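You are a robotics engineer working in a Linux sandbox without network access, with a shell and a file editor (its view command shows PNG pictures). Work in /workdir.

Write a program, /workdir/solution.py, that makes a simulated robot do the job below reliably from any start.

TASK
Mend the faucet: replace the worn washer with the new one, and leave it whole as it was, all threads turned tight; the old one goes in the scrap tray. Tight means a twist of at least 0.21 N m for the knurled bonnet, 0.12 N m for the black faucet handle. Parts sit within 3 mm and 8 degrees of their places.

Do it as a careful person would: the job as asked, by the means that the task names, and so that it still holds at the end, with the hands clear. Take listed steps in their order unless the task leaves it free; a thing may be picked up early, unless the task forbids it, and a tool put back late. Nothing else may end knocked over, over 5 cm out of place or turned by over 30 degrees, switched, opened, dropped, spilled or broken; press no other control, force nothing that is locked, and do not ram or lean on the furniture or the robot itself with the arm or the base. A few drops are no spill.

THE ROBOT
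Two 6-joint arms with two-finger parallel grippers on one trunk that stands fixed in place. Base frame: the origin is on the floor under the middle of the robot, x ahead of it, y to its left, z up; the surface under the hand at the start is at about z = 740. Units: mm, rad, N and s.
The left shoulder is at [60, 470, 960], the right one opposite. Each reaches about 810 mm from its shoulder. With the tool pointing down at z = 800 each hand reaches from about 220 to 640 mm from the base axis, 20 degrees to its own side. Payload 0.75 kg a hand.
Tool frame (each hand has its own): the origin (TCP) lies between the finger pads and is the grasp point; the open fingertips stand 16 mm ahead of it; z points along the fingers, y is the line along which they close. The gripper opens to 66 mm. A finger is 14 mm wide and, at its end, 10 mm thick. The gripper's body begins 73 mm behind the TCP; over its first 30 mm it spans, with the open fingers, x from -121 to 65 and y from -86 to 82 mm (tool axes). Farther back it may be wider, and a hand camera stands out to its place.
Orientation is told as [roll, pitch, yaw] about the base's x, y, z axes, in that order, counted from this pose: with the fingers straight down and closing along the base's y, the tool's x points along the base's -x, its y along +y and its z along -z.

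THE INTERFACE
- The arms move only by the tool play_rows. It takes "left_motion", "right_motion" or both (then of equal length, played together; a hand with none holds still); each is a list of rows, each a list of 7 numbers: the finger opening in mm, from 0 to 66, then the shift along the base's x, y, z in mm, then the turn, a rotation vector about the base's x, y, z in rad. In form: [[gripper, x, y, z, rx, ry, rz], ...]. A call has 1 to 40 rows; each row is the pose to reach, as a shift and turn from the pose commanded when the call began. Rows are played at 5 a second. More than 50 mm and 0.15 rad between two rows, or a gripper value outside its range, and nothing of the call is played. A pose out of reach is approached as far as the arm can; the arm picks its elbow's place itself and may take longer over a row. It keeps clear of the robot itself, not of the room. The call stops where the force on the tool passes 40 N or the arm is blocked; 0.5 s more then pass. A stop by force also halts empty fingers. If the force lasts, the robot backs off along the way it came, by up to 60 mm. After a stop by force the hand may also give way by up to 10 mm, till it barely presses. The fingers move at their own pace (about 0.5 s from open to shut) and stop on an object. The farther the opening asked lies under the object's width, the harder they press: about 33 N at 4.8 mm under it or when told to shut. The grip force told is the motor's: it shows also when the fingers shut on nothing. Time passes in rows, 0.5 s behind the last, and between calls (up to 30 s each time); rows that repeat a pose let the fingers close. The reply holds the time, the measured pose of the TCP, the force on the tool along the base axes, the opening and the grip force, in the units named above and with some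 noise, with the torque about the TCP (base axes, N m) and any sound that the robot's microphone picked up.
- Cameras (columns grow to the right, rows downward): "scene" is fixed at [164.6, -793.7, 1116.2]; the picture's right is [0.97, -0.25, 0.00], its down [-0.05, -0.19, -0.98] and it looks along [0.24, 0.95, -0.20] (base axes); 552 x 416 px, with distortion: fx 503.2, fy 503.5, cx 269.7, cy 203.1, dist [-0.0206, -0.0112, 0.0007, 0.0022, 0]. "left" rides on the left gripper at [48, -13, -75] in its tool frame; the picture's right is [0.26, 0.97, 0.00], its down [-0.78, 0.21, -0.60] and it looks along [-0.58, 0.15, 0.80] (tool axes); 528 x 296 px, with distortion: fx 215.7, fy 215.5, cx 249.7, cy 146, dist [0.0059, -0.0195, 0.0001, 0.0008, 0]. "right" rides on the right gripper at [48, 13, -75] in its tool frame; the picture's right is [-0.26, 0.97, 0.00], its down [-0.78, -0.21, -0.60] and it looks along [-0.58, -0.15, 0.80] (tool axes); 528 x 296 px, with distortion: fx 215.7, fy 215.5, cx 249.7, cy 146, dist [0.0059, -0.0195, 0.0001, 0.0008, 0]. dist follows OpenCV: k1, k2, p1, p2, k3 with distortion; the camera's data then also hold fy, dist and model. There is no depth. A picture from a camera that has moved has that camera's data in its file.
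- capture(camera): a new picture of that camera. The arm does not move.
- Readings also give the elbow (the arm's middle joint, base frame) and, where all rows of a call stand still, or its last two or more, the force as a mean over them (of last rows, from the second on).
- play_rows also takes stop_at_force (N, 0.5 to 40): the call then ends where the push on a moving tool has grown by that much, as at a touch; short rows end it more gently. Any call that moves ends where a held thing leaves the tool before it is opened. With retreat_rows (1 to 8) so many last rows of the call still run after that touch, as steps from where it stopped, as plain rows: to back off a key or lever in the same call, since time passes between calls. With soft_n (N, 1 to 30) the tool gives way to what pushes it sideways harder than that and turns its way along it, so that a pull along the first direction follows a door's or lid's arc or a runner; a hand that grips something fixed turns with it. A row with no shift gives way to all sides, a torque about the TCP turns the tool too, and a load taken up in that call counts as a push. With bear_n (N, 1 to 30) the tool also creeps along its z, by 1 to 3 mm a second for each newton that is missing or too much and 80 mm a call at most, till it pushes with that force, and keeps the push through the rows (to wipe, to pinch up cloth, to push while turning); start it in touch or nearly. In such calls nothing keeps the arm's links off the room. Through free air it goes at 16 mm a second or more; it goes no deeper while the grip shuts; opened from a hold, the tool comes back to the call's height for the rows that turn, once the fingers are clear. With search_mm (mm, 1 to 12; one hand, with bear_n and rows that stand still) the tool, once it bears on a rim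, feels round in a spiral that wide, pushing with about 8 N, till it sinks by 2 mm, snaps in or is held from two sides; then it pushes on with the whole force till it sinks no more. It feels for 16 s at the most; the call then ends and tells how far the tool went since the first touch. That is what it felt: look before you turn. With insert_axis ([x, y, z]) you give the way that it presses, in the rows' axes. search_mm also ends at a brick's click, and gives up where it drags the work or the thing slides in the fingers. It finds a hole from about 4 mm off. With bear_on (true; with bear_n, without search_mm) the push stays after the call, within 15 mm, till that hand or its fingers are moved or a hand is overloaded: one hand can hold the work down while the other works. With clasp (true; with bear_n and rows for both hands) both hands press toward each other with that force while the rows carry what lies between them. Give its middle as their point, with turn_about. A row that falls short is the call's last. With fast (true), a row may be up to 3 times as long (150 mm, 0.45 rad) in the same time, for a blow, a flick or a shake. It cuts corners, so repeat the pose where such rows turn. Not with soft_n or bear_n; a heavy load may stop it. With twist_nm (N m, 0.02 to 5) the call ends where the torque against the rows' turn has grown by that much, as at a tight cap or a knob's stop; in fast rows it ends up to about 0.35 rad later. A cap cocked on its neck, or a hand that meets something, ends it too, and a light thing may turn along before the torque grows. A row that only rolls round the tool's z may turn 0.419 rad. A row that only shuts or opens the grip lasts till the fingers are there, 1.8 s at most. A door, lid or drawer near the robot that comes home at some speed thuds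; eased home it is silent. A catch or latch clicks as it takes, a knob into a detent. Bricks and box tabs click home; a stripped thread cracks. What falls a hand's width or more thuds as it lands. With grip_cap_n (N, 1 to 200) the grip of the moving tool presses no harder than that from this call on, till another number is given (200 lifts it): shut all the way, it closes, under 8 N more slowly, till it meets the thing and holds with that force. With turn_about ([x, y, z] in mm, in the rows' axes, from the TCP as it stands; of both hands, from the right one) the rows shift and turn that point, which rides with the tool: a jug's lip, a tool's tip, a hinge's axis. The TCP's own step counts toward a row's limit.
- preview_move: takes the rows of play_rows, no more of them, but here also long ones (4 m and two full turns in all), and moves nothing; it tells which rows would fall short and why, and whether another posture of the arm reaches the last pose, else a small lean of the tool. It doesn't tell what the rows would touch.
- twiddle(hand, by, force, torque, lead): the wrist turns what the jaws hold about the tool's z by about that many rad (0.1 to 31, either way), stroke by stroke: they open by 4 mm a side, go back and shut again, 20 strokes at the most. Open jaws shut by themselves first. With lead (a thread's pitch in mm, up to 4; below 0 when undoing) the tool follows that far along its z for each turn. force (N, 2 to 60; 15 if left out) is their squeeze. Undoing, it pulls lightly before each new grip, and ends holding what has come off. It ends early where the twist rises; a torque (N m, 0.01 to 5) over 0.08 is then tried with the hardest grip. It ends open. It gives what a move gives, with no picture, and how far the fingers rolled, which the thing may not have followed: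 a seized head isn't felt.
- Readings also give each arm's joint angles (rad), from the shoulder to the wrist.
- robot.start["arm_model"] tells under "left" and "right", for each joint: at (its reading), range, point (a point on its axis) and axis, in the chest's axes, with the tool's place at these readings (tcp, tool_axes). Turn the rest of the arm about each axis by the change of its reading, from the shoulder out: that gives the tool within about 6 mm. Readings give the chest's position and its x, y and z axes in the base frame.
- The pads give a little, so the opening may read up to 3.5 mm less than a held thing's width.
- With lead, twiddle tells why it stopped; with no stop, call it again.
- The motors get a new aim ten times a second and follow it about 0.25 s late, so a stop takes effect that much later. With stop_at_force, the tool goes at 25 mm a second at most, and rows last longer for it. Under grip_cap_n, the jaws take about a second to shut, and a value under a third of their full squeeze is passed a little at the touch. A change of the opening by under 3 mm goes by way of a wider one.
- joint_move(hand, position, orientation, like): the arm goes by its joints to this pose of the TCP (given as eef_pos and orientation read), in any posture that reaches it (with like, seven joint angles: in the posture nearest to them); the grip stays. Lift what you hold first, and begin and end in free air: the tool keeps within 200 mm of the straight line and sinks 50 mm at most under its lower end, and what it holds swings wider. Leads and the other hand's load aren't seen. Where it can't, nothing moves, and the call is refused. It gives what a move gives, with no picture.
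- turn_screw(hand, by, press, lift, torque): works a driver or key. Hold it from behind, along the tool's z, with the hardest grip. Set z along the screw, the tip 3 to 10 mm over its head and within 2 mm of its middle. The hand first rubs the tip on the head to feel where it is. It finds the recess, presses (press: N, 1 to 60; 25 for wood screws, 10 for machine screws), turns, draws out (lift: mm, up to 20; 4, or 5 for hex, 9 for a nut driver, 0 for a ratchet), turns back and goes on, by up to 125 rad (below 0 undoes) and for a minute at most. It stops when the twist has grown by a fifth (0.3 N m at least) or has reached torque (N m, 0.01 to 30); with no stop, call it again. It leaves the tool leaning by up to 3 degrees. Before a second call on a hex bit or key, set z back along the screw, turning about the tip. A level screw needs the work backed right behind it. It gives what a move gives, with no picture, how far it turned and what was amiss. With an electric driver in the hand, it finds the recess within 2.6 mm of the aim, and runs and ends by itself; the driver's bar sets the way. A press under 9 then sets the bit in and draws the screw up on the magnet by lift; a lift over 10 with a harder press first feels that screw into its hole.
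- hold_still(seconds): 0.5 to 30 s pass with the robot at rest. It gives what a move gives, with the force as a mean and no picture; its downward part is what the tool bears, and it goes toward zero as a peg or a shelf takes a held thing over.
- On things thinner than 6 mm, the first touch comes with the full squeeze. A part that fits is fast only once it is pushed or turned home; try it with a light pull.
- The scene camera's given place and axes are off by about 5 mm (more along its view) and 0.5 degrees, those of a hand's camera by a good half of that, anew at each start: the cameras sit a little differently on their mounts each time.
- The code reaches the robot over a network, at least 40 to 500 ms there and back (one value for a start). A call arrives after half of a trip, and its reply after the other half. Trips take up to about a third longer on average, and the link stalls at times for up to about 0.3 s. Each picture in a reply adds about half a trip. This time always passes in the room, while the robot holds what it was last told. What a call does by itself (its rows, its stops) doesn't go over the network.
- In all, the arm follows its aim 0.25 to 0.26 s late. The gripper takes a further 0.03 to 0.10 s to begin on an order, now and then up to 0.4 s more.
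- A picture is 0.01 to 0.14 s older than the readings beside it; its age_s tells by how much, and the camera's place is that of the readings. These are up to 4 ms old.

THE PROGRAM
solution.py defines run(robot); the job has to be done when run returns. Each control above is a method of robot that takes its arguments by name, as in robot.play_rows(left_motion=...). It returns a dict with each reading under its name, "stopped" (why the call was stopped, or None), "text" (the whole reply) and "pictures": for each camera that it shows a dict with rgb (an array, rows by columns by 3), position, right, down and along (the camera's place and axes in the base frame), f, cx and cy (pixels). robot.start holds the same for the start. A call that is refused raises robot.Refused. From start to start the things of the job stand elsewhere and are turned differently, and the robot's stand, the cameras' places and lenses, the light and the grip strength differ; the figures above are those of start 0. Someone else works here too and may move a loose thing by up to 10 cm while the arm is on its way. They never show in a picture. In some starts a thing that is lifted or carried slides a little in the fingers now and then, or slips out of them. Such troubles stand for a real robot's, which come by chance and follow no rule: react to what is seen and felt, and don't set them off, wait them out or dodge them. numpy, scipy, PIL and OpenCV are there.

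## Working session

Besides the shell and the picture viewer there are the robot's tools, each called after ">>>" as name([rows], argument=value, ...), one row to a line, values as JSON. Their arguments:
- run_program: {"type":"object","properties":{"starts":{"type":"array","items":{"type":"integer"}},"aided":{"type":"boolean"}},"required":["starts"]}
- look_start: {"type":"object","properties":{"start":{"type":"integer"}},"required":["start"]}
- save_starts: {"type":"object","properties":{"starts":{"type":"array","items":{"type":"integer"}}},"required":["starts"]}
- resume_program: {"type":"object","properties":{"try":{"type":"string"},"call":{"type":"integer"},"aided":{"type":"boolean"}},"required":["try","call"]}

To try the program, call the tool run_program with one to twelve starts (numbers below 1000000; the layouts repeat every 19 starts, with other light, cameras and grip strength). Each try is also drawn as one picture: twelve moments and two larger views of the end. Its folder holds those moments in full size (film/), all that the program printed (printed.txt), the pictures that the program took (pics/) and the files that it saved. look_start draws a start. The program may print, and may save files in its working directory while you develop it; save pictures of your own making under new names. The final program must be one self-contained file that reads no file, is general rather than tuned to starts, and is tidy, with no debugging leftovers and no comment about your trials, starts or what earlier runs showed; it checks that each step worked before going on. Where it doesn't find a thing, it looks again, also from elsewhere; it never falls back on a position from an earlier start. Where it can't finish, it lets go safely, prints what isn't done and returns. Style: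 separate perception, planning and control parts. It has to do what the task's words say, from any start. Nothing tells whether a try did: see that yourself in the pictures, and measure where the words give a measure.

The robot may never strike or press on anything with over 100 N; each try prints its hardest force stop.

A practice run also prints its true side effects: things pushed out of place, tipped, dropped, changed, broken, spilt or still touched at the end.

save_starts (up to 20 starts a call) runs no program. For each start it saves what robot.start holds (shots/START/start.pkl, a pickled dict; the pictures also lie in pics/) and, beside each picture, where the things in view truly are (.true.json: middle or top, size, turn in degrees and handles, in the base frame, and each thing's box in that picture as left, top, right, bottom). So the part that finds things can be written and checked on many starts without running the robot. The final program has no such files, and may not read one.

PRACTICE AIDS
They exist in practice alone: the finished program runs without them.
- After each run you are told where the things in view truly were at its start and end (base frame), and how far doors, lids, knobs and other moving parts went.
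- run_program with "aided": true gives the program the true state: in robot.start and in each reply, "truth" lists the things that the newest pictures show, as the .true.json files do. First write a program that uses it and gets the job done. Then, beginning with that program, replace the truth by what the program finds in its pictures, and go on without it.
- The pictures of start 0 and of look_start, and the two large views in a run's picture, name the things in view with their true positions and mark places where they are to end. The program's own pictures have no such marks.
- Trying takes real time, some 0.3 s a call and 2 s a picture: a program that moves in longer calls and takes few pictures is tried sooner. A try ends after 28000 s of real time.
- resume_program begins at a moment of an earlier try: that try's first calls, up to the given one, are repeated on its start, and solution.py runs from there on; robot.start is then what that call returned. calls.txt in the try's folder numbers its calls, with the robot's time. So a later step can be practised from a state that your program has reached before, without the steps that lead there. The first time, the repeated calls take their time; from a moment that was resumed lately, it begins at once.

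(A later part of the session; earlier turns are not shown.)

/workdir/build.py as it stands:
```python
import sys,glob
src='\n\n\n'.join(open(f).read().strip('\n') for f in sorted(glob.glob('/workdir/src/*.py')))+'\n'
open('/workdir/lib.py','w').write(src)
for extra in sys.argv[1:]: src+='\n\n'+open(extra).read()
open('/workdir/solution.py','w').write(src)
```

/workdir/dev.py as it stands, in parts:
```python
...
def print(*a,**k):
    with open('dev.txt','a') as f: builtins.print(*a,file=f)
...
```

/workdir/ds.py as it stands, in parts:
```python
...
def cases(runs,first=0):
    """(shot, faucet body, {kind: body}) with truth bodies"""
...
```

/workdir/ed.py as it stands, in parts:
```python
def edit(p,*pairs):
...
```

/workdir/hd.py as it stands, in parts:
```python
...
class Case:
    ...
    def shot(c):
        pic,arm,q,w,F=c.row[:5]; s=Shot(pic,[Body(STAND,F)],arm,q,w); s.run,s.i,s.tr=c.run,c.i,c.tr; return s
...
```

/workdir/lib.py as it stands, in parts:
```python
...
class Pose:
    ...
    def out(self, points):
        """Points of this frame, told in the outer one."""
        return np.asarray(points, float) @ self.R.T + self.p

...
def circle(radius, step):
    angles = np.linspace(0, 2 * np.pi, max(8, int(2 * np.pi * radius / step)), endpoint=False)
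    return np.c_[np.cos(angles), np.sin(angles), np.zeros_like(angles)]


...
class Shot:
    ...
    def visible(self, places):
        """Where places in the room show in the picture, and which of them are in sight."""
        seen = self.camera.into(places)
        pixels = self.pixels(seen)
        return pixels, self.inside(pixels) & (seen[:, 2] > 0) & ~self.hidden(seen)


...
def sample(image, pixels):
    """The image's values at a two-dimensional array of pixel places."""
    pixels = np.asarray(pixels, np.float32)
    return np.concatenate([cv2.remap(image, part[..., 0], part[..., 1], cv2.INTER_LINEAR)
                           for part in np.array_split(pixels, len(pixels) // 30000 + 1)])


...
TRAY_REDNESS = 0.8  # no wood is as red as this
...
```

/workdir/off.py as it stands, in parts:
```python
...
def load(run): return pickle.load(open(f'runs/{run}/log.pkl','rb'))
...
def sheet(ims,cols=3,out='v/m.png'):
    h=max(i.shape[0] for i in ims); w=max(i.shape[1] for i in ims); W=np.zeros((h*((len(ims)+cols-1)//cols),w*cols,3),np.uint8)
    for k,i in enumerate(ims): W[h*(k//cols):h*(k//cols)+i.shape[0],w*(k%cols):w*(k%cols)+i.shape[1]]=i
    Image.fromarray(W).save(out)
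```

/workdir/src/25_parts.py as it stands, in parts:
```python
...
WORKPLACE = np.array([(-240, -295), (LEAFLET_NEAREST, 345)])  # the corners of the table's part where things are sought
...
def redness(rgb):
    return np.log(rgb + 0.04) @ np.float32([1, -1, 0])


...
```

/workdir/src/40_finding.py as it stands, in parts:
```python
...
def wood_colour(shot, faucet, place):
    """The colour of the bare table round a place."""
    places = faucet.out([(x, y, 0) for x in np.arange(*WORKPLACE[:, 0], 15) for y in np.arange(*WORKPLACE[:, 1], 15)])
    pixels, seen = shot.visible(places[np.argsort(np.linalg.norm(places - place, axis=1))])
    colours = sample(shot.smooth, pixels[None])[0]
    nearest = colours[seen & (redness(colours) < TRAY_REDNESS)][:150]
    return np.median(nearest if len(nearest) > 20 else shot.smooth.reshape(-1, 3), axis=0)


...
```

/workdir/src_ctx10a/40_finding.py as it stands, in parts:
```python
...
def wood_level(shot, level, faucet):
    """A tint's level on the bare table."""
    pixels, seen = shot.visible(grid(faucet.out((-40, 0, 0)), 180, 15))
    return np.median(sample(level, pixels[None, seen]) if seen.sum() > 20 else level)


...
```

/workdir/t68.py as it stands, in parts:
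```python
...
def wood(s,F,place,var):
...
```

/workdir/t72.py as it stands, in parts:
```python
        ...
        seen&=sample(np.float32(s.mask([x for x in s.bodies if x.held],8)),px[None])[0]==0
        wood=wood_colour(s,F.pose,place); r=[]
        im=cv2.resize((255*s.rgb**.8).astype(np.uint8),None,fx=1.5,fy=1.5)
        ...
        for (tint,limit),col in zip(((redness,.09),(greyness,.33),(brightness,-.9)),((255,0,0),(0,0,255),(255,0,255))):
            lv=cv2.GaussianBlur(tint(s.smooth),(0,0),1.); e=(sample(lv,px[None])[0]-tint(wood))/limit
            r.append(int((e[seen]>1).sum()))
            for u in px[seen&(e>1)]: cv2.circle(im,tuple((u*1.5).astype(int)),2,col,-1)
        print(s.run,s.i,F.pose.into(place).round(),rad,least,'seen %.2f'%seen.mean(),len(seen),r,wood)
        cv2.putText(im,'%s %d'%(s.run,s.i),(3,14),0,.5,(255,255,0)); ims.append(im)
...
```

View /workdir/v/m.png

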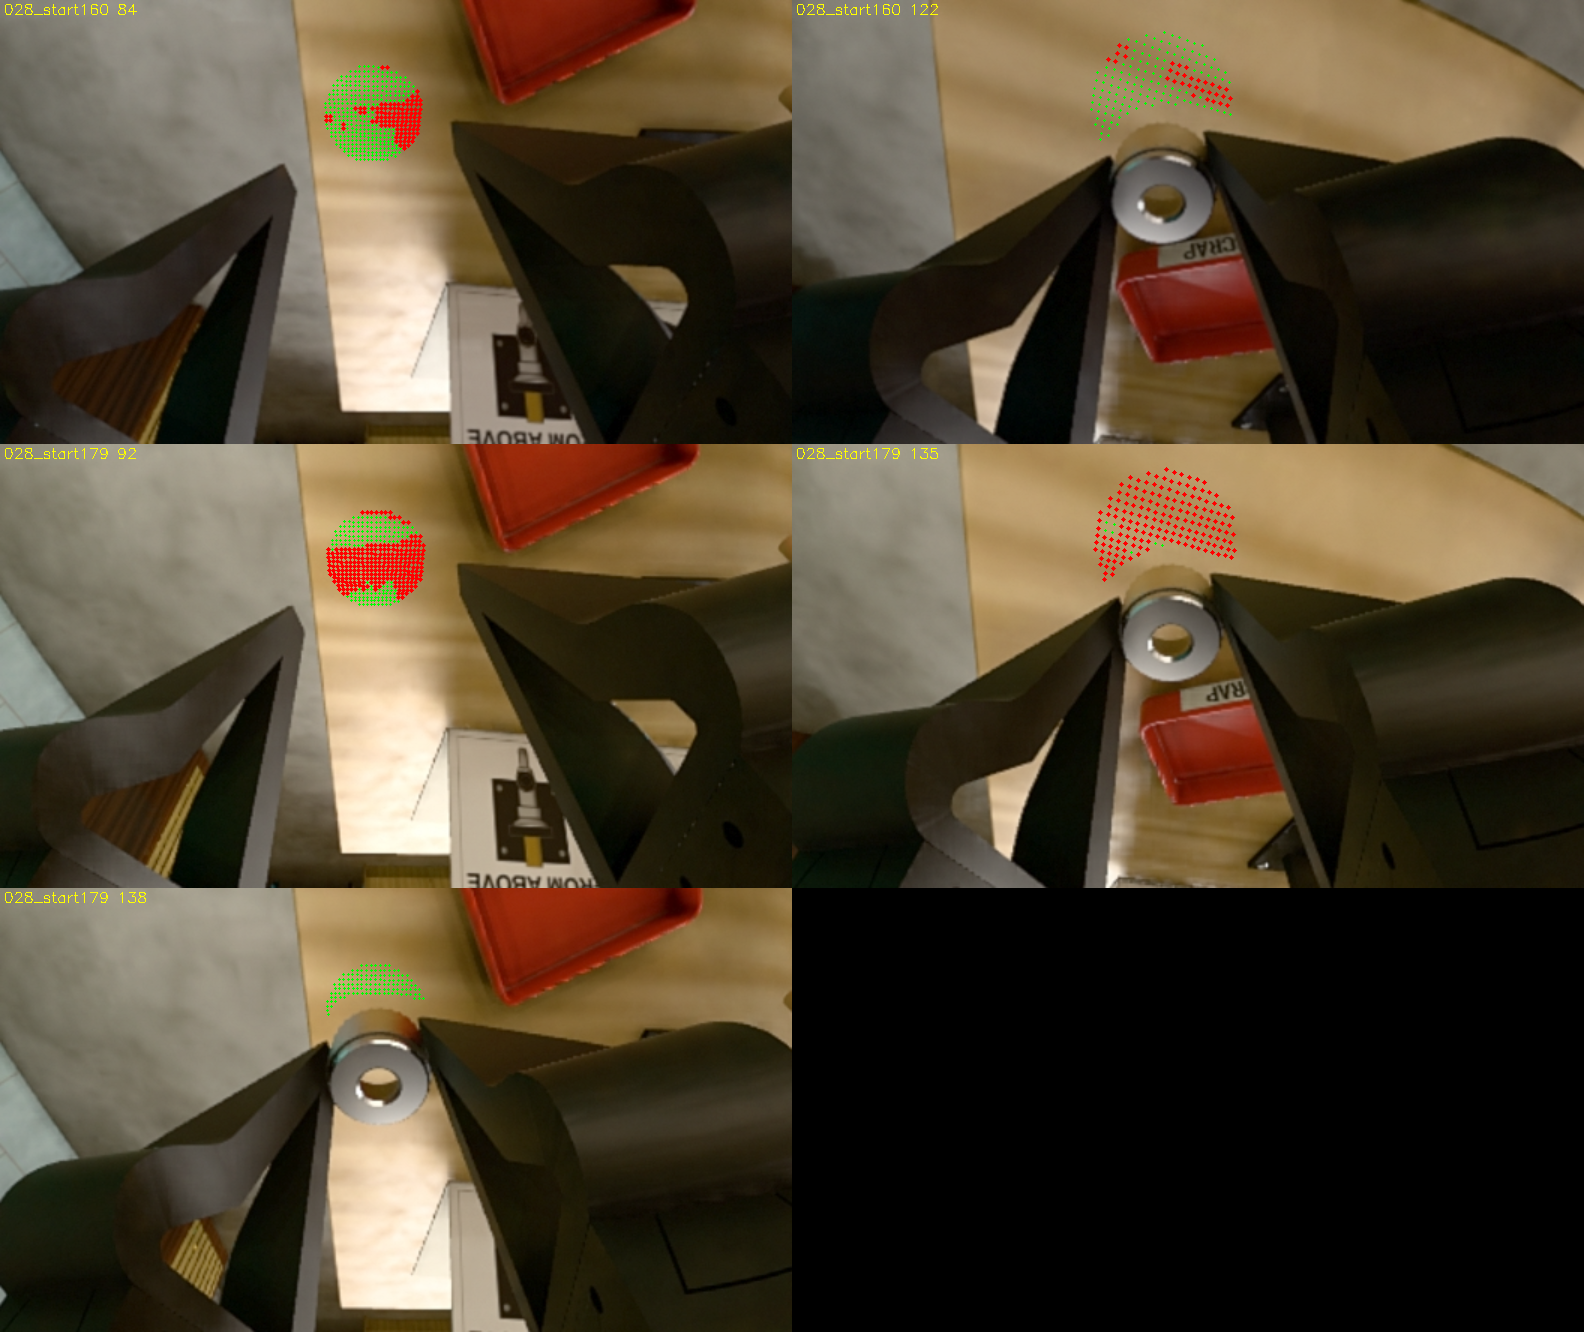

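```bash
cd /workdir && grep -n "wood_colour\|WORKPLACE" src/*.py; sed -n 60,122p src/40_finding.py; grep -n "def redness" -B3 -A22 src/30_vision.py src/25_parts.py | head -60
```

```text
src/25_parts.py:19:WORKPLACE = np.array([(-240, -295), (LEAFLET_NEAREST, 345)])  # the corners of the table's part where things are sought
src/40_finding.py:51:def wood_colour(shot, faucet, place):
src/40_finding.py:53:    places = faucet.out([(x, y, 0) for x in np.arange(*WORKPLACE[:, 0], 15) for y in np.arange(*WORKPLACE[:, 1], 15)])
src/40_finding.py:65:    colours, wood = sample(shot.smooth, pixels[None, seen]), wood_colour(shot, faucet, places.mean(0))
src/40_finding.py:71:    level, wood = kind.tint(shot.smooth), kind.tint(wood_colour(shot, faucet, middle))
src/40_finding.py:77:        at_work = np.all(np.prod(faucet.into(pose.p)[:2] - WORKPLACE, axis=0) < 0)
src/40_finding.py:107:    red = redness(wood_colour(shot, faucet, place)) + 0.25
src/40_finding.py:116:    odd, wood = np.zeros(len(seen), bool), wood_colour(shot, faucet, place)
def has_colour(shot, mask, colour, places, faucet):
    pixels, seen = shot.visible(places)
    seen &= sample(np.float32(mask), pixels[None])[0] == 0
    if seen.mean() < 0.25:
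        return False
    colours, wood = sample(shot.smooth, pixels[None, seen]), wood_colour(shot, faucet, places.mean(0))
    return all(low < np.median(tint(colours)) - tint(wood) < high for tint, (low, high) in colour.items())


def candidates(shot, kind, guise, faucet, middle, radius):
    """The (score, pose) of what has a thing's outline and colour on the table round middle, the best first."""
    level, wood = kind.tint(shot.smooth), kind.tint(wood_colour(shot, faucet, middle))
    level = np.minimum(level, wood + 0.2) if guise.face[0].look == DARK else np.maximum(level, wood - 0.2)
    middle = np.r_[middle[:2], faucet.p[2]]
    size = np.ptp(Body(kind.solids, Pose()).surface[:, 0]) * shot.focus[0] / length(shot.camera.p - middle)
    blur, mask = np.clip(size / 18, 1.1, 3), shot.mask(shot.bodies, 2)
    for score, pose in search(shot, level, mask, guise.face, guise.rests, middle, radius, blur):
        at_work = np.all(np.prod(faucet.into(pose.p)[:2] - WORKPLACE, axis=0) < 0)
        if score > 0.3 and at_work and has_colour(shot, mask, kind.colour, pose.out(guise.patch), faucet):
            yield score, pose


def spot(shots, kind, faucet, middle, radius, axis=Z):
    """A thing of this kind on the table round middle, whose axis is likely this one; None if none is seen."""
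    trials = [(THING_MERIT, None)]
    for shot, guise in product(shots, kind.guises):
        likely = islice(candidates(shot, kind, guise, faucet, middle, radius), 6 // len(shots))
        for (score, pose), end in product(likely, guise.ends):
            body = Body(kind.solids, pose @ end, (10, 10, 1.2, 0, 0, 0.1))
            fit = Fit([body])
            for each in shots:
                fit.add(each, body)
            merit = score + fit.support(body) + np.mean([each.evidence(body) for each in shots]) / 40
            trials.append((merit + guise.faint - 0.08 * (1 - axis @ body.pose.R[:, 2]), body))
    return max(trials, key=score_of)[1]


def holds_scrap(shot, tray):
    """Whether something of a washer's size lies on the red floor of the tray."""
    pixels, seen = shot.visible(tray.out([(x, y, 8) for x in range(-46, 47, 2) for y in range(-34, 35, 2)]))
    level = sample(redness(shot.smooth), pixels[None])[0][seen]
    return seen.mean() > 0.5 and (level < 0.55 * np.median(level)).sum() > 25


def is_over_tray(shot, faucet, place):
    """Whether the shot shows only the tray's red round a place."""
    pixels, seen = shot.visible(place + 20 * circle(20, 2))
    red = redness(wood_colour(shot, faucet, place)) + 0.25
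    return seen.mean() > 0.3 and np.mean(redness(sample(shot.smooth, pixels[None, seen])) > red) > 0.9


def is_bare(shot, faucet, place, radius, least_seen):
    """Whether the shot shows nothing but wood within radius of a place, and at least a share of that."""
    places = grid(place, radius, 3.0)
    pixels, seen = shot.visible(places[np.linalg.norm(places - place, axis=1) < radius])
    seen &= sample(np.float32(shot.mask([body for body in shot.bodies if body.held], 8)), pixels[None])[0] == 0
    odd, wood = np.zeros(len(seen), bool), wood_colour(shot, faucet, place)
    for tint, limit in ((redness, 0.09), (greyness, 0.33), (brightness, -0.9)):
        level = cv2.GaussianBlur(tint(shot.smooth), (0, 0), 1.0)
        odd |= (sample(level, pixels[None])[0] - tint(wood)) / limit > 1
    return seen.mean() >= least_seen and odd[seen].sum() < 0.04 * len(seen)


src/25_parts.py-26-    return np.log(rgb + 0.04).mean(-1)
src/25_parts.py-27-
src/25_parts.py-28-
src/25_parts.py:29:def redness(rgb):
src/25_parts.py-30-    return np.log(rgb + 0.04) @ np.float32([1, -1, 0])
src/25_parts.py-31-
src/25_parts.py-32-
src/25_parts.py-33-def ruddiness(rgb):
src/25_parts.py-34-    return 2.5 * redness(rgb)
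src/25_parts.py-35-
src/25_parts.py-36-
src/25_parts.py-37-def greyness(rgb):
src/25_parts.py-38-    return np.log(rgb + 0.04) @ np.float32([-1.6, 1.2, 0.4])
src/25_parts.py-39-
src/25_parts.py-40-
src/25_parts.py-41-def dullness(rgb):
src/25_parts.py-42-    return -np.log(np.maximum(rgb[..., 0] - rgb[..., 2], 0) + 0.08)
src/25_parts.py-43-
src/25_parts.py-44-
src/25_parts.py-45-# Colours, as the ranges by which tints exceed those of the wood.
src/25_parts.py-46-STEEL = {dullness: (0.25, 4), greyness: (0.0, 0.95), redness: (-0.38, 0.0)}
src/25_parts.py-47-WHITE = {greyness: (0.2, 0.95), redness: (-0.38, -0.04)}
src/25_parts.py-48-BLACK = {brightness: (-4, -0.55), dullness: (0.5, 4)}
src/25_parts.py-49-BROWN = {brightness: (-2, -0.1), greyness: (-0.6, 0.35)}
src/25_parts.py-50-RED = {redness: (0.4, 4)}
src/25_parts.py-51-TAN = {redness: (0.09, 0.35)}
```

```bash
cd /workdir && cat > t73.py <<'EOF'
from ds import *
ims=[]
for s,F,B in cases(['028_start179'],20):
    if s.i in (92,135):
        place={92:np.array([490.66,-350.04,741.27]),135:np.array([320.64,-320.16,741.27])}[s.i]
        s.bodies=[F,s.fingers]+list(B.values()); faucet=F.pose
        places = faucet.out([(x, y, 0) for x in np.arange(*WORKPLACE[:, 0], 15) for y in np.arange(*WORKPLACE[:, 1], 15)])
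        pixels, seen = s.visible(places[np.argsort(np.linalg.norm(places - place, axis=1))])
        colours = sample(s.smooth, pixels[None])[0]
        ok=seen & (redness(colours) < TRAY_REDNESS)
        print(s.i,len(places),seen.sum(),ok.sum(),np.percentile(redness(colours[ok][:150]),[5,25,50,75,95]),np.median(colours[ok][:150],0))
        im=cv2.resize((255*s.rgb**.8).astype(np.uint8),None,fx=1.5,fy=1.5)
        for u in pixels[ok][:150]: cv2.circle(im,tuple((u*1.5).astype(int)),2,(0,255,0),-1)
        ims.append(im)
sheet(ims,2)
EOF
OMP_NUM_THREADS=1 timeout 500 python t73.py; sed -n 1,25p src/25_parts.py
```

```text
92 1075 197 181 [0.05 0.19 0.23 0.27 0.32] [0.59 0.51 0.31]
135 1075 186 167 [0.13 0.2  0.23 0.26 0.3 ] [0.51 0.45 0.26]
# The faucet's frame has its origin on the table under the stem, and x from the spout to the
# back.

LEVEL_AXIS = Pose((0, 0, 85), turn(np.pi / 2 * Y))
TABLE_Z, STEM_TOP = 740.0, 156.0
STAND = [
    box((0, -50, 0), (100, 50, 4), DARK),  # the plate
    box((59, -30, 3), (70, 30, 119), DARK),  # the upright
    *[Rim(3.7, (x, y, 5), BRIGHT) for x in (10, 90) for y in (-40, 40)],  # screws
    Lathe([(12, -15), (12, 35.6)], EITHER, LEVEL_AXIS, joined=(0, 1)),  # the body
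    Lathe([(16, 35.6), (16, 47.6)], EITHER, LEVEL_AXIS, joined=(1,)),  # the collar
    Lathe([(15, 47.6), (24, 57), (24, 59)], EITHER, LEVEL_AXIS, joined=(0,)),  # the flange
    Lathe([(10.8, 70), (10.8, 106.5)], EITHER, LEVEL_AXIS, joined=(0,)),  # the shank
    Hull([(x, y, z) for y in (-7, 7) for x, z in [(-47, 40), (-33, 36), (-36, 78), (-15, 90), (-15, 72)]]),  # the spout
    Lathe([(10.5, 85), (10.5, 112)]),  # the neck
    Lathe([(4.1, 112), (4.1, STEM_TOP)], EITHER, joined=(0,)),  # the stem
]
LEAFLET_NEAREST, LEAFLET_HEIGHT = 135.0, 280.0
WORKPLACE = np.array([(-240, -295), (LEAFLET_NEAREST, 345)])  # the corners of the table's part where things are sought
TRUNK_FRONT, TRUNK_TOP = 175.0, 890.0  # of the robot's own beam, in the base frame
FINGERTIP = 16.0  # how far the fingertips stand ahead of the TCP


# Tints are measures of a colour in which a thing stands out from the wooden table.
def brightness(rgb):
```

View /workdir/v/m.png

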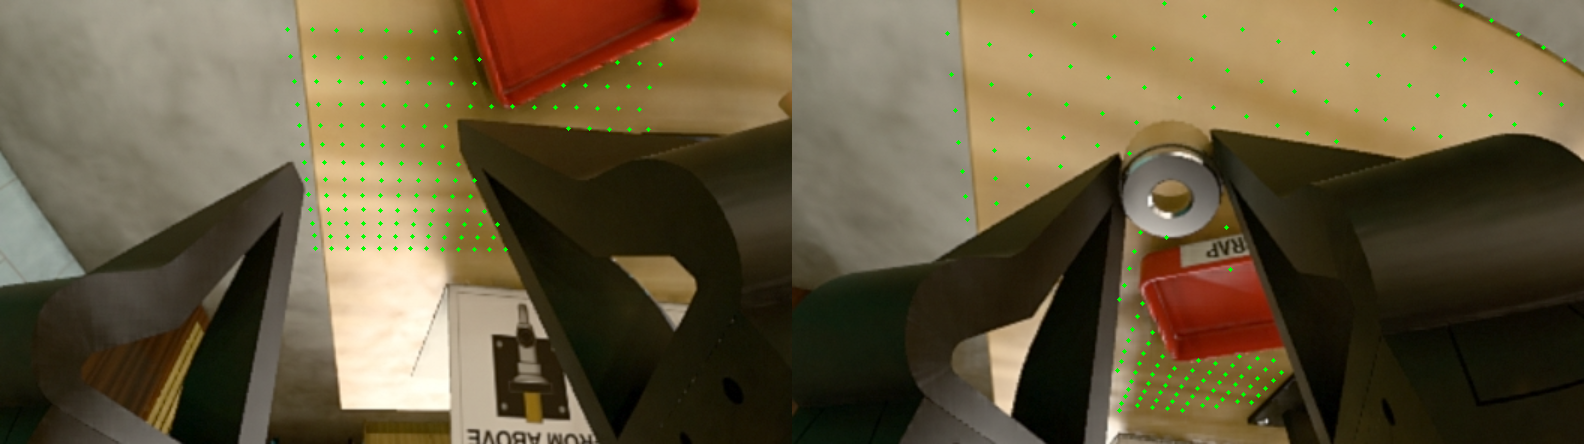

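```bash
cd /workdir && cat > /tmp/e.py <<'EOF'
import sys; sys.path.insert(0,'/workdir')
from ed import edit
edit('src/40_finding.py',
('''def wood_colour(shot, faucet, place):
    """The colour of the bare table round a place."""''','''def wood_level(shot, faucet, place):
    """Gives the function that tells the bare table's level in a tint, round a place."""'''),
('''    return np.median(nearest if len(nearest) > 20 else shot.smooth.reshape(-1, 3), axis=0)
''','''    return lambda tint: np.median(tint(nearest if len(nearest) > 20 else shot.smooth))
'''),
('''    colours, wood = sample(shot.smooth, pixels[None, seen]), wood_colour(shot, faucet, places.mean(0))
    return all(low < np.median(tint(colours)) - tint(wood) < high''','''    colours, wood = sample(shot.smooth, pixels[None, seen]), wood_level(shot, faucet, places.mean(0))
    return all(low < np.median(tint(colours)) - wood(tint) < high'''),
('kind.tint(wood_colour(shot, faucet, middle))','wood_level(shot, faucet, middle)(kind.tint)'),
('redness(wood_colour(shot, faucet, place)) + 0.25','wood_level(shot, faucet, place)(redness) + 0.25'),
('bool), wood_colour(shot, faucet, place)','bool), wood_level(shot, faucet, place)'),
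('[0] - tint(wood)) / limit','[0] - wood(tint)) / limit'))
EOF
python /tmp/e.py && python build.py dev.py x6.py && python lint.py | tail -3; sed -i 's/wood=wood_colour(s,F.pose,place)/wood=wood_level(s,F.pose,place)/; s/-tint(wood))/-wood(tint))/; s/,r,wood)/,r)/' t72.py; OMP_NUM_THREADS=1 timeout 500 python t72.py 028_start160 028_start179 027_start133;  grep -n -B14 -A30 "slipped" runs/028_start133/dev.txt | cut -c1-190 | head -70
```

```text
unused globals {'run'}
unknown attrs {'simplices', 'play_rows', 'capture', 'default_rng', 'joint_move', 'Refused', 'standard_normal', 'neighbors'}
long lines 0 120 lines 2079
028_start160 84 [  -5. -240.    0.] 35 0.7 seen 1.00 429 [0, 0, 0]
028_start160 122 [-175. -200.    0.] 30 0.0 seen 0.53 316 [0, 0, 0]
028_start179 92 [  -5. -240.   -0.] 35 0.7 seen 1.00 429 [0, 0, 0]
028_start179 135 [-175. -210.   -0.] 30 0.0 seen 0.57 316 [0, 0, 0]
028_start179 138 [  -5. -240.   -0.] 35 0.3 seen 0.29 429 [0, 0, 0]
027_start133 121 [ -11. -242.   -0.] 30 0.0 seen 0.61 316 [0, 0, 0]
027_start133 126 [ -51. -243.   -0.] 30 0.0 seen 0.60 316 [0, 0, 0]
111-#228 leave_stem()
112-#231 is_seated(new washer)
113- #233 height_over_seat(new washer <[398.3 -10.  739.2] t[ 0. -0.]>) -> 0.48 sup 0.79
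114-#233  is_seated -> True 
115-CK install_new washer 233
116-#233 fetch(bonnet)
117- #233 lay_aside(right)
118- #233 find(bonnet)
119-  #235 spot(() bonnet <[398.3 -10.  739.2] t[ 0. -0.]> [ 392.36 -258.72  748.82] 130 [-0.   -0.01  1.  ]) -> body<[ 392.5 -257.8  748.5] t[0. 0.]> score 0.72
120- #235 pick(right bonnet)
121-  #236 grasp lean 0.00
122-  #238 spot(() bonnet <[398.3 -10.  739.2] t[ 0. -0.]> [ 392.5  -257.82  748.48] 45 [0. 0. 1.]) -> body<[ 392.1 -258.8  748.7] t[-0.  0.]> score 0.74
123-  #242 sink(right <[ 392.1 -258.8  756.2] t[0. 0.]>) -> -0.16 at<[ 391.3 -259.3  756.1] t[-0.2 -0.2]> w52.1 f0 F[-4.3, -3.1, -2.2]
124--- 245 play_rows {} stopped= stopped in row 9 (right hand): the held thing left the tool; the commanded pose is now the measured one | stopped in row 9 (right hand): the held thing left 
125:  #246 !! pick the bonnet has slipped out of the fingers
126: #246 !! fetch the bonnet has slipped out of the fingers
127:Trouble: the bonnet has slipped out of the fingers.
128-#246 back_off()
129-#248 fetch(bonnet)
130- #248 lay_aside(right)
131- #248 find(bonnet)
132-  #250 spot(() bonnet <[398.3 -10.  739.2] t[ 0. -0.]> [ 390.81 -258.34  748.99] 130 [0. 0. 1.]) -> body<[ 393.1 -260.   749.2] t[0. 0.]> score 0.68
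133- #250 pick(right bonnet)
134-  #251 grasp lean 0.00
135-  #253 spot(() bonnet <[398.3 -10.  739.2] t[ 0. -0.]> [ 393.08 -260.03  749.24] 45 [0. 0. 1.]) -> body<[ 392.9 -260.3  749.2] t[-0.  0.]> score 0.76
136-  #257 sink(right <[ 392.9 -260.3  756.2] t[0. 0.]>) -> 0.45 at<[ 392.6 -260.2  756.7] t[-0.1  0.1]> w52.4 f0 F[-2.3, -2.6, -1.7]
137-  #261 spot_held(bonnet <[0.6 0.  7.8] t[-0.1  0. ]>) -> held<[ 0.3 -0.   7.7] t[ 0.1 -0. ]> sup 0.12
138- #261 plan_insertion(bonnet held<[ 0.3 -0.   7.7] t[ 0.1 -0. ]>) -> 0.94 
139-#261 put_on()
140- #261 plan_insertion(bonnet held<[ 0.3 -0.   7.7] t[ 0.1 -0. ]>) -> 0.94 
141- #263 spot_held(bonnet <[ 0.3 -0.   7.7] t[ 0.1 -0. ]>) -> held<[ 0.3 -0.3  7.7] t[0.1 1.1]> sup 0.12
142- #264 slip_over(0.94)
143-  #266 spot_held(bonnet <[ 0.3 -0.3  7.7] t[0.1 1.1]>) -> held<[-0.1 -0.3  8.1] t[0.7 0.9]> sup 0.12
144-  #272 settle [3.9 2.6 1.3 0.9 1.  1.3 0.9] stretch -15
145-  #284 sink(right <[398.2  -9.9 861.9] t[-1.1 -0. ]> 5) -> 2.79 at<[398.2 -10.4 864.7] t[-1.   0.3]> w27.6 f32 F[4.8, 8.2, 0.7]
146-#285 tighten(bonnet)
147- #289 grip_on_stem(bonnet 105.90 2.75) -> True at<[398.1 -10.2 862.1] t[-0.6  0.2]> w28.4 f33 F[-2.3, -4.1, 1.0]
148- #291 roll -5.50 went -5.49 dz -1.2 twist -0.04 
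149- #296 grip_on_stem(bonnet 105.90 2.75) -> True at<[397.6 -10.6 861.3] t[-0.6  0.2]> w28.4 f33 F[-15.4, -21.7, -2.0]
150- #298 roll -5.50 went -5.49 dz -1.3 twist -0.05 
151- #305 grip_on_stem(bonnet 105.90 2.75) -> True at<[398.3 -10.3 862.6] t[-0.5  0.5]> w28.0 f33 F[-6.7, -10.1, -0.3]
152- #307 roll -5.50 went -5.49 dz -1.7 twist -0.03 
153- #312 grip_on_stem(bonnet 105.90 2.75) -> True at<[398.  -10.3 862.1] t[-0.4  0.4]> w28.4 f33 F[-6.5, -9.2, -0.5]
154--- 314 play_rows {'twist_nm': 0.08} stopped= stopped in row 21 (right hand): the torque grew by the amount asked; the commanded pose is now the measured one | stopped in row 21 (right ha
155- #315 roll -5.50 went -2.68 dz -0.7 twist -0.03 stopped in row 21 (right hand): the torque grew by
156- #320 grip_on_stem(bonnet 105.90 2.75) -> True at<[398.6  -9.9 864.1] t[-0.2  0.5]> w28.2 f33 F[8.4, 13.5, 3.8]
157--- 322 play_rows {'twist_nm': 0.42} stopped= stopped in row 28 (right hand): the torque grew by the amount asked; the commanded pose is now the measured one | stopped in row 28 (right ha
```

```bash
cd /workdir && cat > t74.py <<'EOF'
import sys; from off import *
for run in sys.argv[1:]:
    log=load(run)
    for k,(n,kw,d) in enumerate(log):
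        if kw.get('grip_cap_n')==6:
            h='left' if 'left_motion' in kw else 'right'
            print(run[9:],d['n'],h,' | '.join('t%.1f w%.1f f%.1f'%(e['time_s']-log[k-1][2]['time_s'],e[h+'_gripper_width'],e[h+'_finger_force']) for _,_,e in log[k-1:k+3]), (log[k+2][2].get('stopped') or '')[:30])
EOF
timeout 500 python t74.py $(ls runs | grep ^028)
```

```text
133 172 left t0.0 w42.9 f0.1 | t4.2 w19.5 f7.5 | t5.3 w19.0 f33.2 | t7.8 w19.0 f32.9 
133 199 right t0.0 w42.6 f0.1 | t4.0 w19.7 f6.7 | t5.1 w19.1 f33.3 | t7.6 w19.1 f32.4 
133 243 right t0.0 w52.1 f0.1 | t4.0 w28.3 f7.9 | t5.1 w27.7 f31.7 | t7.5 w0.0 f24.3 stopped in row 9 (right hand):
133 258 right t0.0 w52.4 f0.0 | t3.9 w28.3 f8.0 | t5.0 w27.6 f30.9 | t7.6 w27.6 f31.7 
133 339 right t0.0 w50.8 f0.0 | t3.9 w27.1 f3.9 | t5.1 w26.3 f32.3 | t7.6 w26.3 f32.1 
140 167 right t0.0 w42.6 f0.1 | t3.9 w19.3 f5.5 | t5.1 w18.7 f29.1 | t7.7 w18.7 f29.2 
140 202 right t0.0 w52.4 f0.0 | t3.9 w29.2 f7.1 | t5.1 w28.5 f31.2 | t7.6 w28.5 f31.0 
140 280 right t0.0 w50.8 f0.0 | t4.0 w26.9 f7.9 | t5.1 w26.4 f32.1 | t7.6 w26.4 f32.2 
141 171 right t0.0 w42.0 f0.1 | t3.9 w19.4 f7.5 | t5.0 w18.9 f33.2 | t7.5 w18.9 f33.1 
141 221 right t0.0 w51.7 f0.0 | t4.0 w28.9 f6.8 | t5.0 w28.0 f31.0 | t7.6 w28.0 f30.5 
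141 311 right t0.0 w50.8 f0.0 | t3.9 w27.1 f5.0 | t5.0 w26.3 f32.1 | t7.5 w26.3 f32.7 
148 172 right t0.0 w42.0 f0.0 | t3.9 w19.6 f8.1 | t5.0 w18.8 f33.0 | t7.6 w18.8 f33.0 
148 215 right t0.0 w51.7 f0.0 | t3.9 w28.4 f8.3 | t5.0 w27.6 f32.0 | t7.5 w27.6 f32.0 
148 291 right t0.0 w51.0 f0.0 | t3.9 w26.9 f7.5 | t5.0 w26.5 f31.4 | t7.6 w26.5 f31.6 
149 183 left t0.0 w42.8 f0.0 | t3.9 w20.3 f4.3 | t5.0 w19.2 f32.6 | t7.6 w19.2 f33.0 
149 209 right t0.0 w42.7 f0.2 | t3.8 w20.3 f4.7 | t4.9 w19.1 f32.3 | t7.5 w19.1 f33.1 
149 248 right t0.0 w52.2 f0.2 | t4.0 w29.0 f6.6 | t5.1 w28.7 f31.5 | t7.6 w28.7 f30.7 
149 325 right t0.0 w51.0 f0.1 | t3.9 w26.9 f6.8 | t5.1 w26.3 f30.5 | t7.7 w26.3 f30.7 
150 170 right t0.0 w42.4 f0.1 | t3.7 w19.9 f4.5 | t4.8 w19.4 f31.4 | t7.3 w19.4 f31.5 
150 208 right t0.0 w52.0 f0.1 | t3.8 w28.8 f7.0 | t4.9 w28.3 f31.2 | t7.4 w28.3 f31.4 
150 289 right t0.0 w51.1 f0.1 | t3.9 w27.4 f4.2 | t5.0 w26.3 f30.9 | t7.6 w26.3 f31.5 
151 177 right t0.0 w42.3 f0.1 | t3.8 w18.9 f6.2 | t4.8 w18.6 f28.5 | t7.2 w18.6 f28.9 
151 228 right t0.0 w52.6 f0.2 | t3.8 w29.2 f4.2 | t4.8 w28.3 f30.0 | t7.2 w28.3 f30.4 
151 306 right t0.0 w50.7 f0.0 | t3.8 w27.3 f4.7 | t4.7 w26.3 f31.5 | t7.1 w26.3 f31.2 
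153 161 left t0.0 w42.4 f0.1 | t4.0 w19.9 f3.9 | t5.3 w19.0 f31.9 | t8.0 w19.0 f32.2 
153 203 left t0.0 w51.8 f0.1 | t4.1 w28.6 f7.4 | t5.8 w27.7 f30.7 | t8.5 w27.7 f31.4 
153 284 left t0.0 w50.8 f0.0 | t4.2 w27.1 f7.5 | t5.4 w26.2 f31.4 | t8.1 w26.2 f31.6 
154 164 right t0.0 w42.9 f0.0 | t4.0 w20.0 f4.3 | t5.2 w19.1 f31.6 | t7.8 w19.1 f31.8 
154 211 right t0.0 w52.7 f0.1 | t3.7 w29.4 f4.0 | t4.9 w28.3 f30.5 | t7.4 w28.3 f30.6 
154 296 right t0.0 w51.2 f0.1 | t4.2 w26.8 f8.2 | t5.3 w26.0 f30.9 | t7.9 w26.0 f30.6 
155 158 right t0.0 w42.3 f0.0 | t3.8 w18.8 f6.5 | t4.9 w18.7 f33.3 | t7.4 w18.7 f32.7 
155 201 right t0.0 w52.6 f0.1 | t4.4 w28.4 f6.8 | t5.4 w27.6 f31.4 | t7.9 w27.6 f31.1 
155 281 right t0.0 w51.1 f0.1 | t3.9 w27.3 f4.0 | t5.0 w26.1 f32.3 | t7.5 w26.1 f31.9 
160 172 right t0.0 w42.1 f0.0 | t4.0 w19.6 f7.1 | t5.2 w19.0 f32.6 | t7.8 w19.0 f33.2 
160 209 right t0.0 w51.7 f0.1 | t4.0 w28.5 f6.7 | t5.1 w28.1 f31.2 | t7.7 w28.1 f30.2 
160 290 right t0.0 w50.9 f0.1 | t4.0 w26.9 f8.4 | t5.2 w26.4 f31.7 | t7.8 w26.6 f31.4 
179 185 right t0.0 w42.2 f0.2 | t3.8 w19.7 f7.0 | t4.8 w18.7 f32.9 | t7.4 w18.7 f32.8 
179 223 right t0.0 w52.1 f0.0 | t3.8 w28.2 f7.4 | t4.7 w27.8 f31.2 | t7.1 w27.8 f31.4 
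179 307 right t0.0 w50.7 f0.1 | t3.8 w26.8 f8.5 | t4.8 w26.3 f33.0 | t7.1 w26.3 f32.5 
```

```bash
cd /workdir
cp -r src src_ctx11a; cat src/60_planning.py; cat t14.py | head -60
```

```text
# =====================================================================================
# Planning
# =====================================================================================

PICK_SLACK, STEM_SLACK = 24.0, 14.0  # how much wider than a part the fingers open on the table, and on the faucet


def gripper_boxes(opening):
    """Boxes round the gripper in the tool's frame, as pairs of a low and a high corner."""
    half = opening / 2
    finger = np.array([[(-7, half, -20), (8, half + 10, 16)], [(-13, half, -50), (30, half + 20, -20)],
                       [(-15, half, -73), (38, half + 50, -50)]])
    body = [[(-40, -86, -105), (40, 86, -73)],  # the fingers' rail
            [(30, -32, -102), (66, 32, -66)],  # the camera
            [(-125, -28, -142), (-30, 28, -75)],  # the bracket
            [(-45, -45, -150), (45, 45, -105)], [(-50, -50, -260), (50, 50, -150)]]  # the wrist
    return np.concatenate([finger, np.sort(finger * [1, -1, 1], axis=1), body])


class Room:
    """What stands in the hands' way: the table, the faucet, the loose things, the leaflet, and the robot's beam."""

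    def __init__(self, faucet):
        self.faucet, self.things = faucet, {}
        self.peg = np.zeros(3)  # of the new washer's block

    def bodies(self, without=()):
        return [self.faucet] + [body for kind, body in self.things.items() if kind not in without]

    def on_stem(self, height):
        """The place on the stem's axis at this height over the table."""
        return self.faucet.pose.out(height * Z)

    def hides(self, eye, place, without=()):
        return any(solid.hides(body.pose.into(eye), body.pose.into([place]))[0]
                   for body in self.bodies(without) for solid in body.solids)

    def gauge(self, opening, load=None, without=(), low=False):
        """A function that tells how near gripper and load come to anything; if low, they may touch the table."""
        points = np.concatenate([body.surface for body in self.bodies(without)])
        boxes = gripper_boxes(opening)
        if load:
            boxes = np.concatenate([boxes, [[load.surface.min(0), load.surface.max(0)]]])
        corners = np.array([(x, y, z) for pair in boxes for x in pair[:, 0] for y in pair[:, 1] for z in pair[:, 2]])
        above_fingers = corners[:, 2] < -60
        middles, halves = boxes.mean(1)[:, None], np.diff(boxes, axis=1) / 2

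        def clearance(pose):
            places = pose.out(corners)
            ahead, aside, up = self.faucet.pose.into(places).T
            trunk = np.maximum(places[:, 0] - TRUNK_FRONT, places[:, 2] - TRUNK_TOP)
            leaflet = np.maximum(LEAFLET_NEAREST + 0.33 * up - 0.12 * np.abs(aside) - ahead, up - LEAFLET_HEIGHT)
            gap = min(trunk.min(), leaflet.min(), (up[above_fingers] if low else up).min())
            if gap < 0:
                return gap
            beyond = np.maximum(np.abs(pose.into(points) - middles) - halves, 0)
            return min(gap, np.sqrt((beyond ** 2).sum(-1).min()))

        return clearance


def swing(start, goal, pace=0.05):
    """The joint angles, row by row, of a move that turns all joints evenly."""
    count = int(np.abs((goal - start) * [1, 1, 1, 0.6, 0.6, 0.45]).max() / pace) + 1
    return [start + (goal - start) * (k + 1) / count for k in range(count)]


def route(arm, start, goal, clearance, margin):
    """A path of joint angles from start to goal that keeps margin from everything, as far as its ends do."""
    ends = [arm.true_pose(start), arm.true_pose(goal)]
    gaps = [min(margin, clearance(end)) - 1.5 for end in ends]

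    def clear(a, b):
        return all(clearance(pose) >= min(gap + 0.2 * length(pose.p - end.p) for gap, end in zip(gaps, ends)) or
                   clearance(pose) >= margin for pose in map(arm.true_pose, swing(a, b, 0.015)))

    def stopovers(end, seed):
        shifts = [up * Z + back * way for up in (0, 40, 90, 160, 240) for back in (0, 60, 130)
                  for way in (arm.inward(end.p), unit(end.R[:, 0] * [1, 1, 0]))]
        found = (arm.angles_for(end.shifted(shift), seed) for shift in np.unique(np.round(shifts), axis=0))
        return [angles for angles in found if angles is not None and clear(seed, angles)]

    if clear(start, goal):
        return swing(start, goal)
    firsts, seconds = stopovers(ends[0], start), stopovers(ends[1], goal)
    ways = [(start, first, second, goal) for first in firsts for second in seconds]
    for way in sorted(ways, key=lambda way: np.abs(np.diff(way, axis=0)[:, :3]).sum()):
        if clear(way[1], way[2]):
            return swing(way[0], way[1]) + swing(way[1], way[2]) + swing(way[2], way[3])
    if margin > 8:
        return route(arm, start, goal, clearance, 0.7 * margin)
    raise Trouble("there is no free way for the hand")


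def viewpoint(arm, target, distance, yaw, lean=0.0, roll=0.0, raised=0.15):
    """The tool's pose at which its camera has target at this distance, raised so far above the picture's middle."""
    axes = tool_pose((0, 0, 0), yaw, lean).R @ turn(roll * X)
    sight = arm.mount.out(distance * unit(np.array([0, -raised, 1])))
    return Pose(target - axes @ sight, axes)


def views(arm, room, kind, target, distance, clearance, leans=(0, -0.2, 0.2, 0.4, 0.6, 0.8)):
    """Poses, the best first and each from another side, from which a hand's camera sees a thing at target."""
    sides = []
    for factor, lean, side in product((1, 1.3, 1.7), leans, (0, 0.6, -0.6, 1.2, -1.2)):
        pose = viewpoint(arm, target, factor * distance, arm.bearing(target) + side, lean, raised=0.3)
        if side not in sides and arm.angles_for(pose) is not None and clearance(pose) > 25:
            if not room.hides((pose @ arm.mount).p, target + 25 * Z, without=[kind]):
                sides.append(side)
                yield pose


YAWS = np.array([0, 1, -1, 2, -2, 3, -3, 4, -4, 5, -5, 6, -6]) * 0.4  # turns of the tool from the arm's bearing
LEANS = np.arange(-5, 8) * 0.1  # those at which the tool can grip something on the table
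AWKWARD = 0.6  # the cost of a grasp beyond which a part is better brought to another place first
FALLEN = 0.5  # a part that is tilted by more does not stand on its foot
ON_ITS_SIDE = (np.pi / 2, 1.8, 1.9, 2.0)  # tilts from which a part that is let go comes to lie


def grasp_pose(part, body, yaw, lean):
    """Where the tool grips a part on the table, with the fingertips no lower than the part."""
    tool = tool_pose(body.pose.p, yaw, lean)
    deepest = (body.pose.p[2] - body.bottom - 6 * abs(np.sin(lean))) / np.cos(lean) - FINGERTIP
    return tool.shifted(min(part.foot - part.grip, deepest) * tool.R[:, 2])


def hover_pose(part, grasp):
    """The pose behind a grasp from which the part is in plain sight, with the fingers clear over it."""
    return grasp.shifted(-max(40, part.height - part.grip + FINGERTIP + 20) * grasp.R[:, 2])


def holding_pose(load, place, yaw, tilt=0.0):
    """The tool's pose at which its load has its origin at place, and is upright but for this tilt."""
    axes = tool_pose(place, yaw).R
    axis = axes @ load.pose.R[:, 2]
    axes = turn(unit(np.cross(axis, Z)) * (np.arccos(np.clip(axis[2], -1, 1)) - tilt)) @ axes
    return Pose(place - axes @ load.pose.p, axes)


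def setting_pose(load, place, yaw, tilt):
    """The tool's pose at which its load touches the table at place."""
    pose = holding_pose(load, place, yaw, tilt)
    points = pose.out(load.surface)
    return pose.shifted(place - np.r_[points[:, :2].mean(0), points[:, 2].min()])


def setting_tilts(part):
    """The tilts at which a part may be let go, the best first: one that cannot be stood up is laid on its side."""
    return (0, part.steady / 2, part.steady) + ON_ITS_SIDE


def is_deep(load):
    """Whether the fingers hold a part by more than its upper edge."""
    return load.pose.p[2] < FINGERTIP + 2


def cheapest(arm, options, clearance, least=6.0):
    """Of (cost, poses, choice) options that the arm can take, the (cost, choice) that is best; nearness costs too."""
    best = (np.inf, None)
    for cost, poses, choice in sorted(options, key=score_of):
        if cost >= best[0]:
            break
        if all(arm.stretch(pose) < -4 and clearance(pose) > least for pose in poses):
            cost += 0.02 * max(0, 22 - min(map(clearance, poses)))
            if cost < best[0] and all(arm.angles_for(pose) is not None for pose in poses):
                best = (cost, choice)
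    return best


def grasp_sides(room, body, bearing):
    """The turns of the tool from a bearing with which the fingers can shut: across a lying part, and past a peg."""
    axis, to_peg = body.pose.R[:, 2], (room.peg - body.pose.p)[:2]
    lying = abs(axis[2]) < 0.5
    if not (lying or 8 < length(to_peg) < 60):
        return YAWS
    return wrap(heading(axis if lying else to_peg) - bearing + np.add.outer((0, np.pi), (0, 0.3, -0.3)).ravel())


def plan_grasp(arm, room, part, body):
    """The cost of the best grasp of a part, and its yaw and lean: the fingers point to its foot as nearly as can be."""
    bearing, axis, options = arm.bearing(body.pose.p), body.pose.R[:, 2], []
    for side, lean in product(grasp_sides(room, body, bearing), LEANS):
        grasp = grasp_pose(part, body, bearing + side, lean)
        askew = np.arccos(np.clip(-axis @ grasp.R[:, 2], -1, 1)) - max(0, body.pose.tilt - LEANS[-1])
        options.append((askew + 0.05 * abs(side), (grasp, hover_pose(part, grasp)), (bearing + side, lean)))
    return cheapest(arm, options, room.gauge(part.width + PICK_SLACK, without=[part], low=True))


def plan_setting(arm, room, part, load, place, tilts):
    """The yaw with which the tool best sets its load down at a place, and which of these tilts the load then has."""
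    options = []
    for side, tilt in product(YAWS, tilts):
        choice = (arm.bearing(place) + side, tilt)
        pose = setting_pose(load, place, *choice)
        poses = (pose.shifted(-12 * Z), pose.shifted(50 * Z), hover_pose(part, pose))
        if tilt in ON_ITS_SIDE:  # it has to lie so that it can be gripped for standing it up
            lying = pose @ load.pose
            grasp = tool_pose(lying.p + 3 * Z, heading(-lying.R[:, 2]), LEANS[-1])
            poses += (grasp, hover_pose(part, grasp))
        options.append((10 * tilt + 0.05 * abs(side), poses, choice))
    return cheapest(arm, options, room.gauge(part.width + PICK_SLACK, without=[part], low=True))[1]


def gate_pose(arm, room, pose, load):
    """The pose over this one at which fingers and load clear the stem's top, and amply so if the arm reaches."""
    lowest = pose.out(load.surface)[:, 2].min() if load else pose.p[2] - FINGERTIP
    gaps = (18, 14, 10, 8) if load else (5,)
    gates = [pose.shifted((room.on_stem(STEM_TOP + gap)[2] - lowest) * Z) for gap in gaps]
    gate = next((gate for gate in gates if arm.stretch(gate) < -10), gates[-1])
    return arm.within_reach(gate, room.on_stem(STEM_TOP))


def beside(arm, gate):
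    """The pose from which a gate is entered, and to which it is left: a little higher, and nearer to the shoulder."""
    return gate.shifted(55 * arm.inward(gate.p) + 14 * Z)


def plan_insertion(arm, room, part, load):
    """The yaw with which the tool best slips its load over the stem."""
    options = []
    for side in YAWS:
        yaw = arm.bearing(room.faucet.pose.p) + side
        pose = holding_pose(load, room.on_stem(STEM_TOP + part.foot), yaw)
        gate = gate_pose(arm, room, pose, load)
        options.append((0.05 * abs(side) + 0.01 * max(0, arm.stretch(pose) + 28), (gate, beside(arm, gate)), yaw))
    return cheapest(arm, options, room.gauge(part.width + STEM_SLACK))[1]


def plan_drop(arm, room, load):
    """The tool's pose at which its load is low in the tray, as near to the tray's middle as can be."""
    tray, options = room.things[TRAY].pose, []
    leans = (0, 0.2, -0.2, 0.4, -0.4, 0.6, 0.8)
    for x, y, height, side, lean in product((0, 14, -14, 28, -28), (0, 16, -16), (14, 26), YAWS, leans):
        place = tray.out((x, y, height + 8 * abs(lean)))
        pose = tool_pose(place, arm.bearing(place) + side, lean)
        pose = pose.shifted(-pose.R @ load.pose.p)
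        cost = 0.015 * np.hypot(x, y) + 0.03 * height + 0.5 * abs(lean) + 0.05 * abs(side)
        options.append((cost, (pose, pose.shifted(50 * Z)), pose))
    return cheapest(arm, options, room.gauge(WORN_WASHER.width + STEM_SLACK, low=True))[1]


def parking_places(arm, taker, room, part, load=None):
    """Places, well apart, where an arm can set a part down for the taker; first the roomiest at which it stands."""
    faucet = room.faucet.pose
    places = faucet.out([(x, y, 0) for x in range(-175, 1, 10) for y in range(-250, 251, 10)])
    gaps = np.full(len(places), 90.0)
    for kind, body in [(None, room.faucet), *room.things.items()]:
        gap = np.linalg.norm(places[:, None, :2] - body.surface[::3, :2], axis=2).min(1)
        gaps = np.minimum(gaps, gap + (15 if kind in (TRAY, BONNET) else 0))
    reach, takers_reach = (np.linalg.norm((places - each.shoulder)[:, :2], axis=1) for each in (arm, taker))
    for_handing_over = (np.abs(places[:, 1]) < 90) | (reach > 550)
    costs = 0.1 * np.linalg.norm(places - faucet.p, axis=1) + 0.5 * np.maximum(takers_reach - 550, 0) - gaps
    costs += 40 * for_handing_over if arm is taker else np.maximum(reach - 550, 0)
    fit = (gaps > 50) & (reach < 590) & (takers_reach < 660) & (places[:, 0] > TRUNK_FRONT + 80)
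    load = load or Body(part.solids, Pose((part.grip - part.foot) * Z, TOOL_DOWN), held=True)
    tried, offered = [], []
    for place in places[fit][np.argsort(costs[fit])]:
        if all(length(place - other) > 18 for other in tried):
            tried.append(place)
    for tilt, place in product(setting_tilts(part), tried):
        if all(length(place - other) > 40 for other in offered) and plan_setting(arm, room, part, load, place, [tilt]):
            if plan_grasp(taker, room, part, Body(part.solids, Pose(place + part.foot * Z)))[0] < AWKWARD:
                offered.append(place)
                yield place


from lay import *
import sys
L=layouts(); rng=np.random.default_rng(int(sys.argv[1])); amp=float(sys.argv[2])
I=lambda p:None if p is None else tuple(int(x) for x in p[:2])
for st in (list(map(int,sys.argv[3:])) or range(19)):
    s0=pickle.load(open(f'shots/{st}/start.pkl','rb')); tr=L[st]
    arms={h:mk_arm(s0,h) for h in('left','right')}
    F=np.r_[tr['knurled bonnet']['centre'][:2],740]; main=min(arms,key=lambda h:length(arms[h].shoulder-F)); A=arms[main]; H=arms['left' if main=='right' else 'right']; t0=time.time()
    M=A.swivel(amp*rng.normal()*.015).shifted(amp*rng.normal()*3*A.inward(F))
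    room=Room(Body(STAND,M@upright(F))); F=room.faucet.pose.p
    room.things[TRAY]=Body(TRAY.solids,M@upright(np.r_[tr['scrap tray']['centre'][:2],740],np.radians(tr['scrap tray']['yaw'])))
    room.things[NEW_WASHER]=Body(NEW_WASHER.solids,M@upright(tr['new washer']['centre']))
    out=[]
    for part in (HANDLE,BONNET):
        ps=list(islice(parking_places(A,A,room,part),6)); p=ps[0]; out.append('%s x%d'%(I(p),len(ps)))
        room.things[part]=Body(part.solids,upright(p+part.foot*Z))
    load=Body(WORN_WASHER.solids,Pose((0,0,13),TOOL_DOWN),held=True); D=plan_drop(A,room,load)
    W=room.things[NEW_WASHER].pose; g=[plan_grasp(a,room,NEW_WASHER,W) for a in (A,H)]
    gs=' '.join('%.2f'%c+('(%.1f,%.1f)'%(ch[0]-a.bearing(W.p),ch[1]) if ch else '') for (c,ch),a in zip(g,(A,H)))
    rel=''
    if g[0][0]>max(AWKWARD,g[1][0]): ps=list(islice(parking_places(H,A,room,NEW_WASHER),6)); rel='RELAY %s x%d'%(I(ps[0]) if ps else 'NONE',len(ps))
    ins=[plan_insertion(A,room,p,Body(p.solids,Pose((0,0,p.grip-p.foot),turn(t*Y)@TOOL_DOWN),held=True)) for p,t in ((HANDLE,0),(HANDLE,.1),(HANDLE,-.1),(NEW_WASHER,.5),(NEW_WASHER,-.3))]
    room.things.pop(NEW_WASHER)
    print(st,I(F),*out,'drop',None if D is None else '%s%.1f'%(room.things[TRAY].pose.into(D.out((0,0,13))).round().astype(int).tolist(),np.pi-D.tilt),'|',gs,rel,'|',*['%.2f'%plan_grasp(A,room,p,room.things[p].pose)[0] for p in(HANDLE,BONNET)],'ins',*['-' if y is None else '%.1f'%(y-A.bearing(F)) for y in ins],'%.0fs'%(time.time()-t0))
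```

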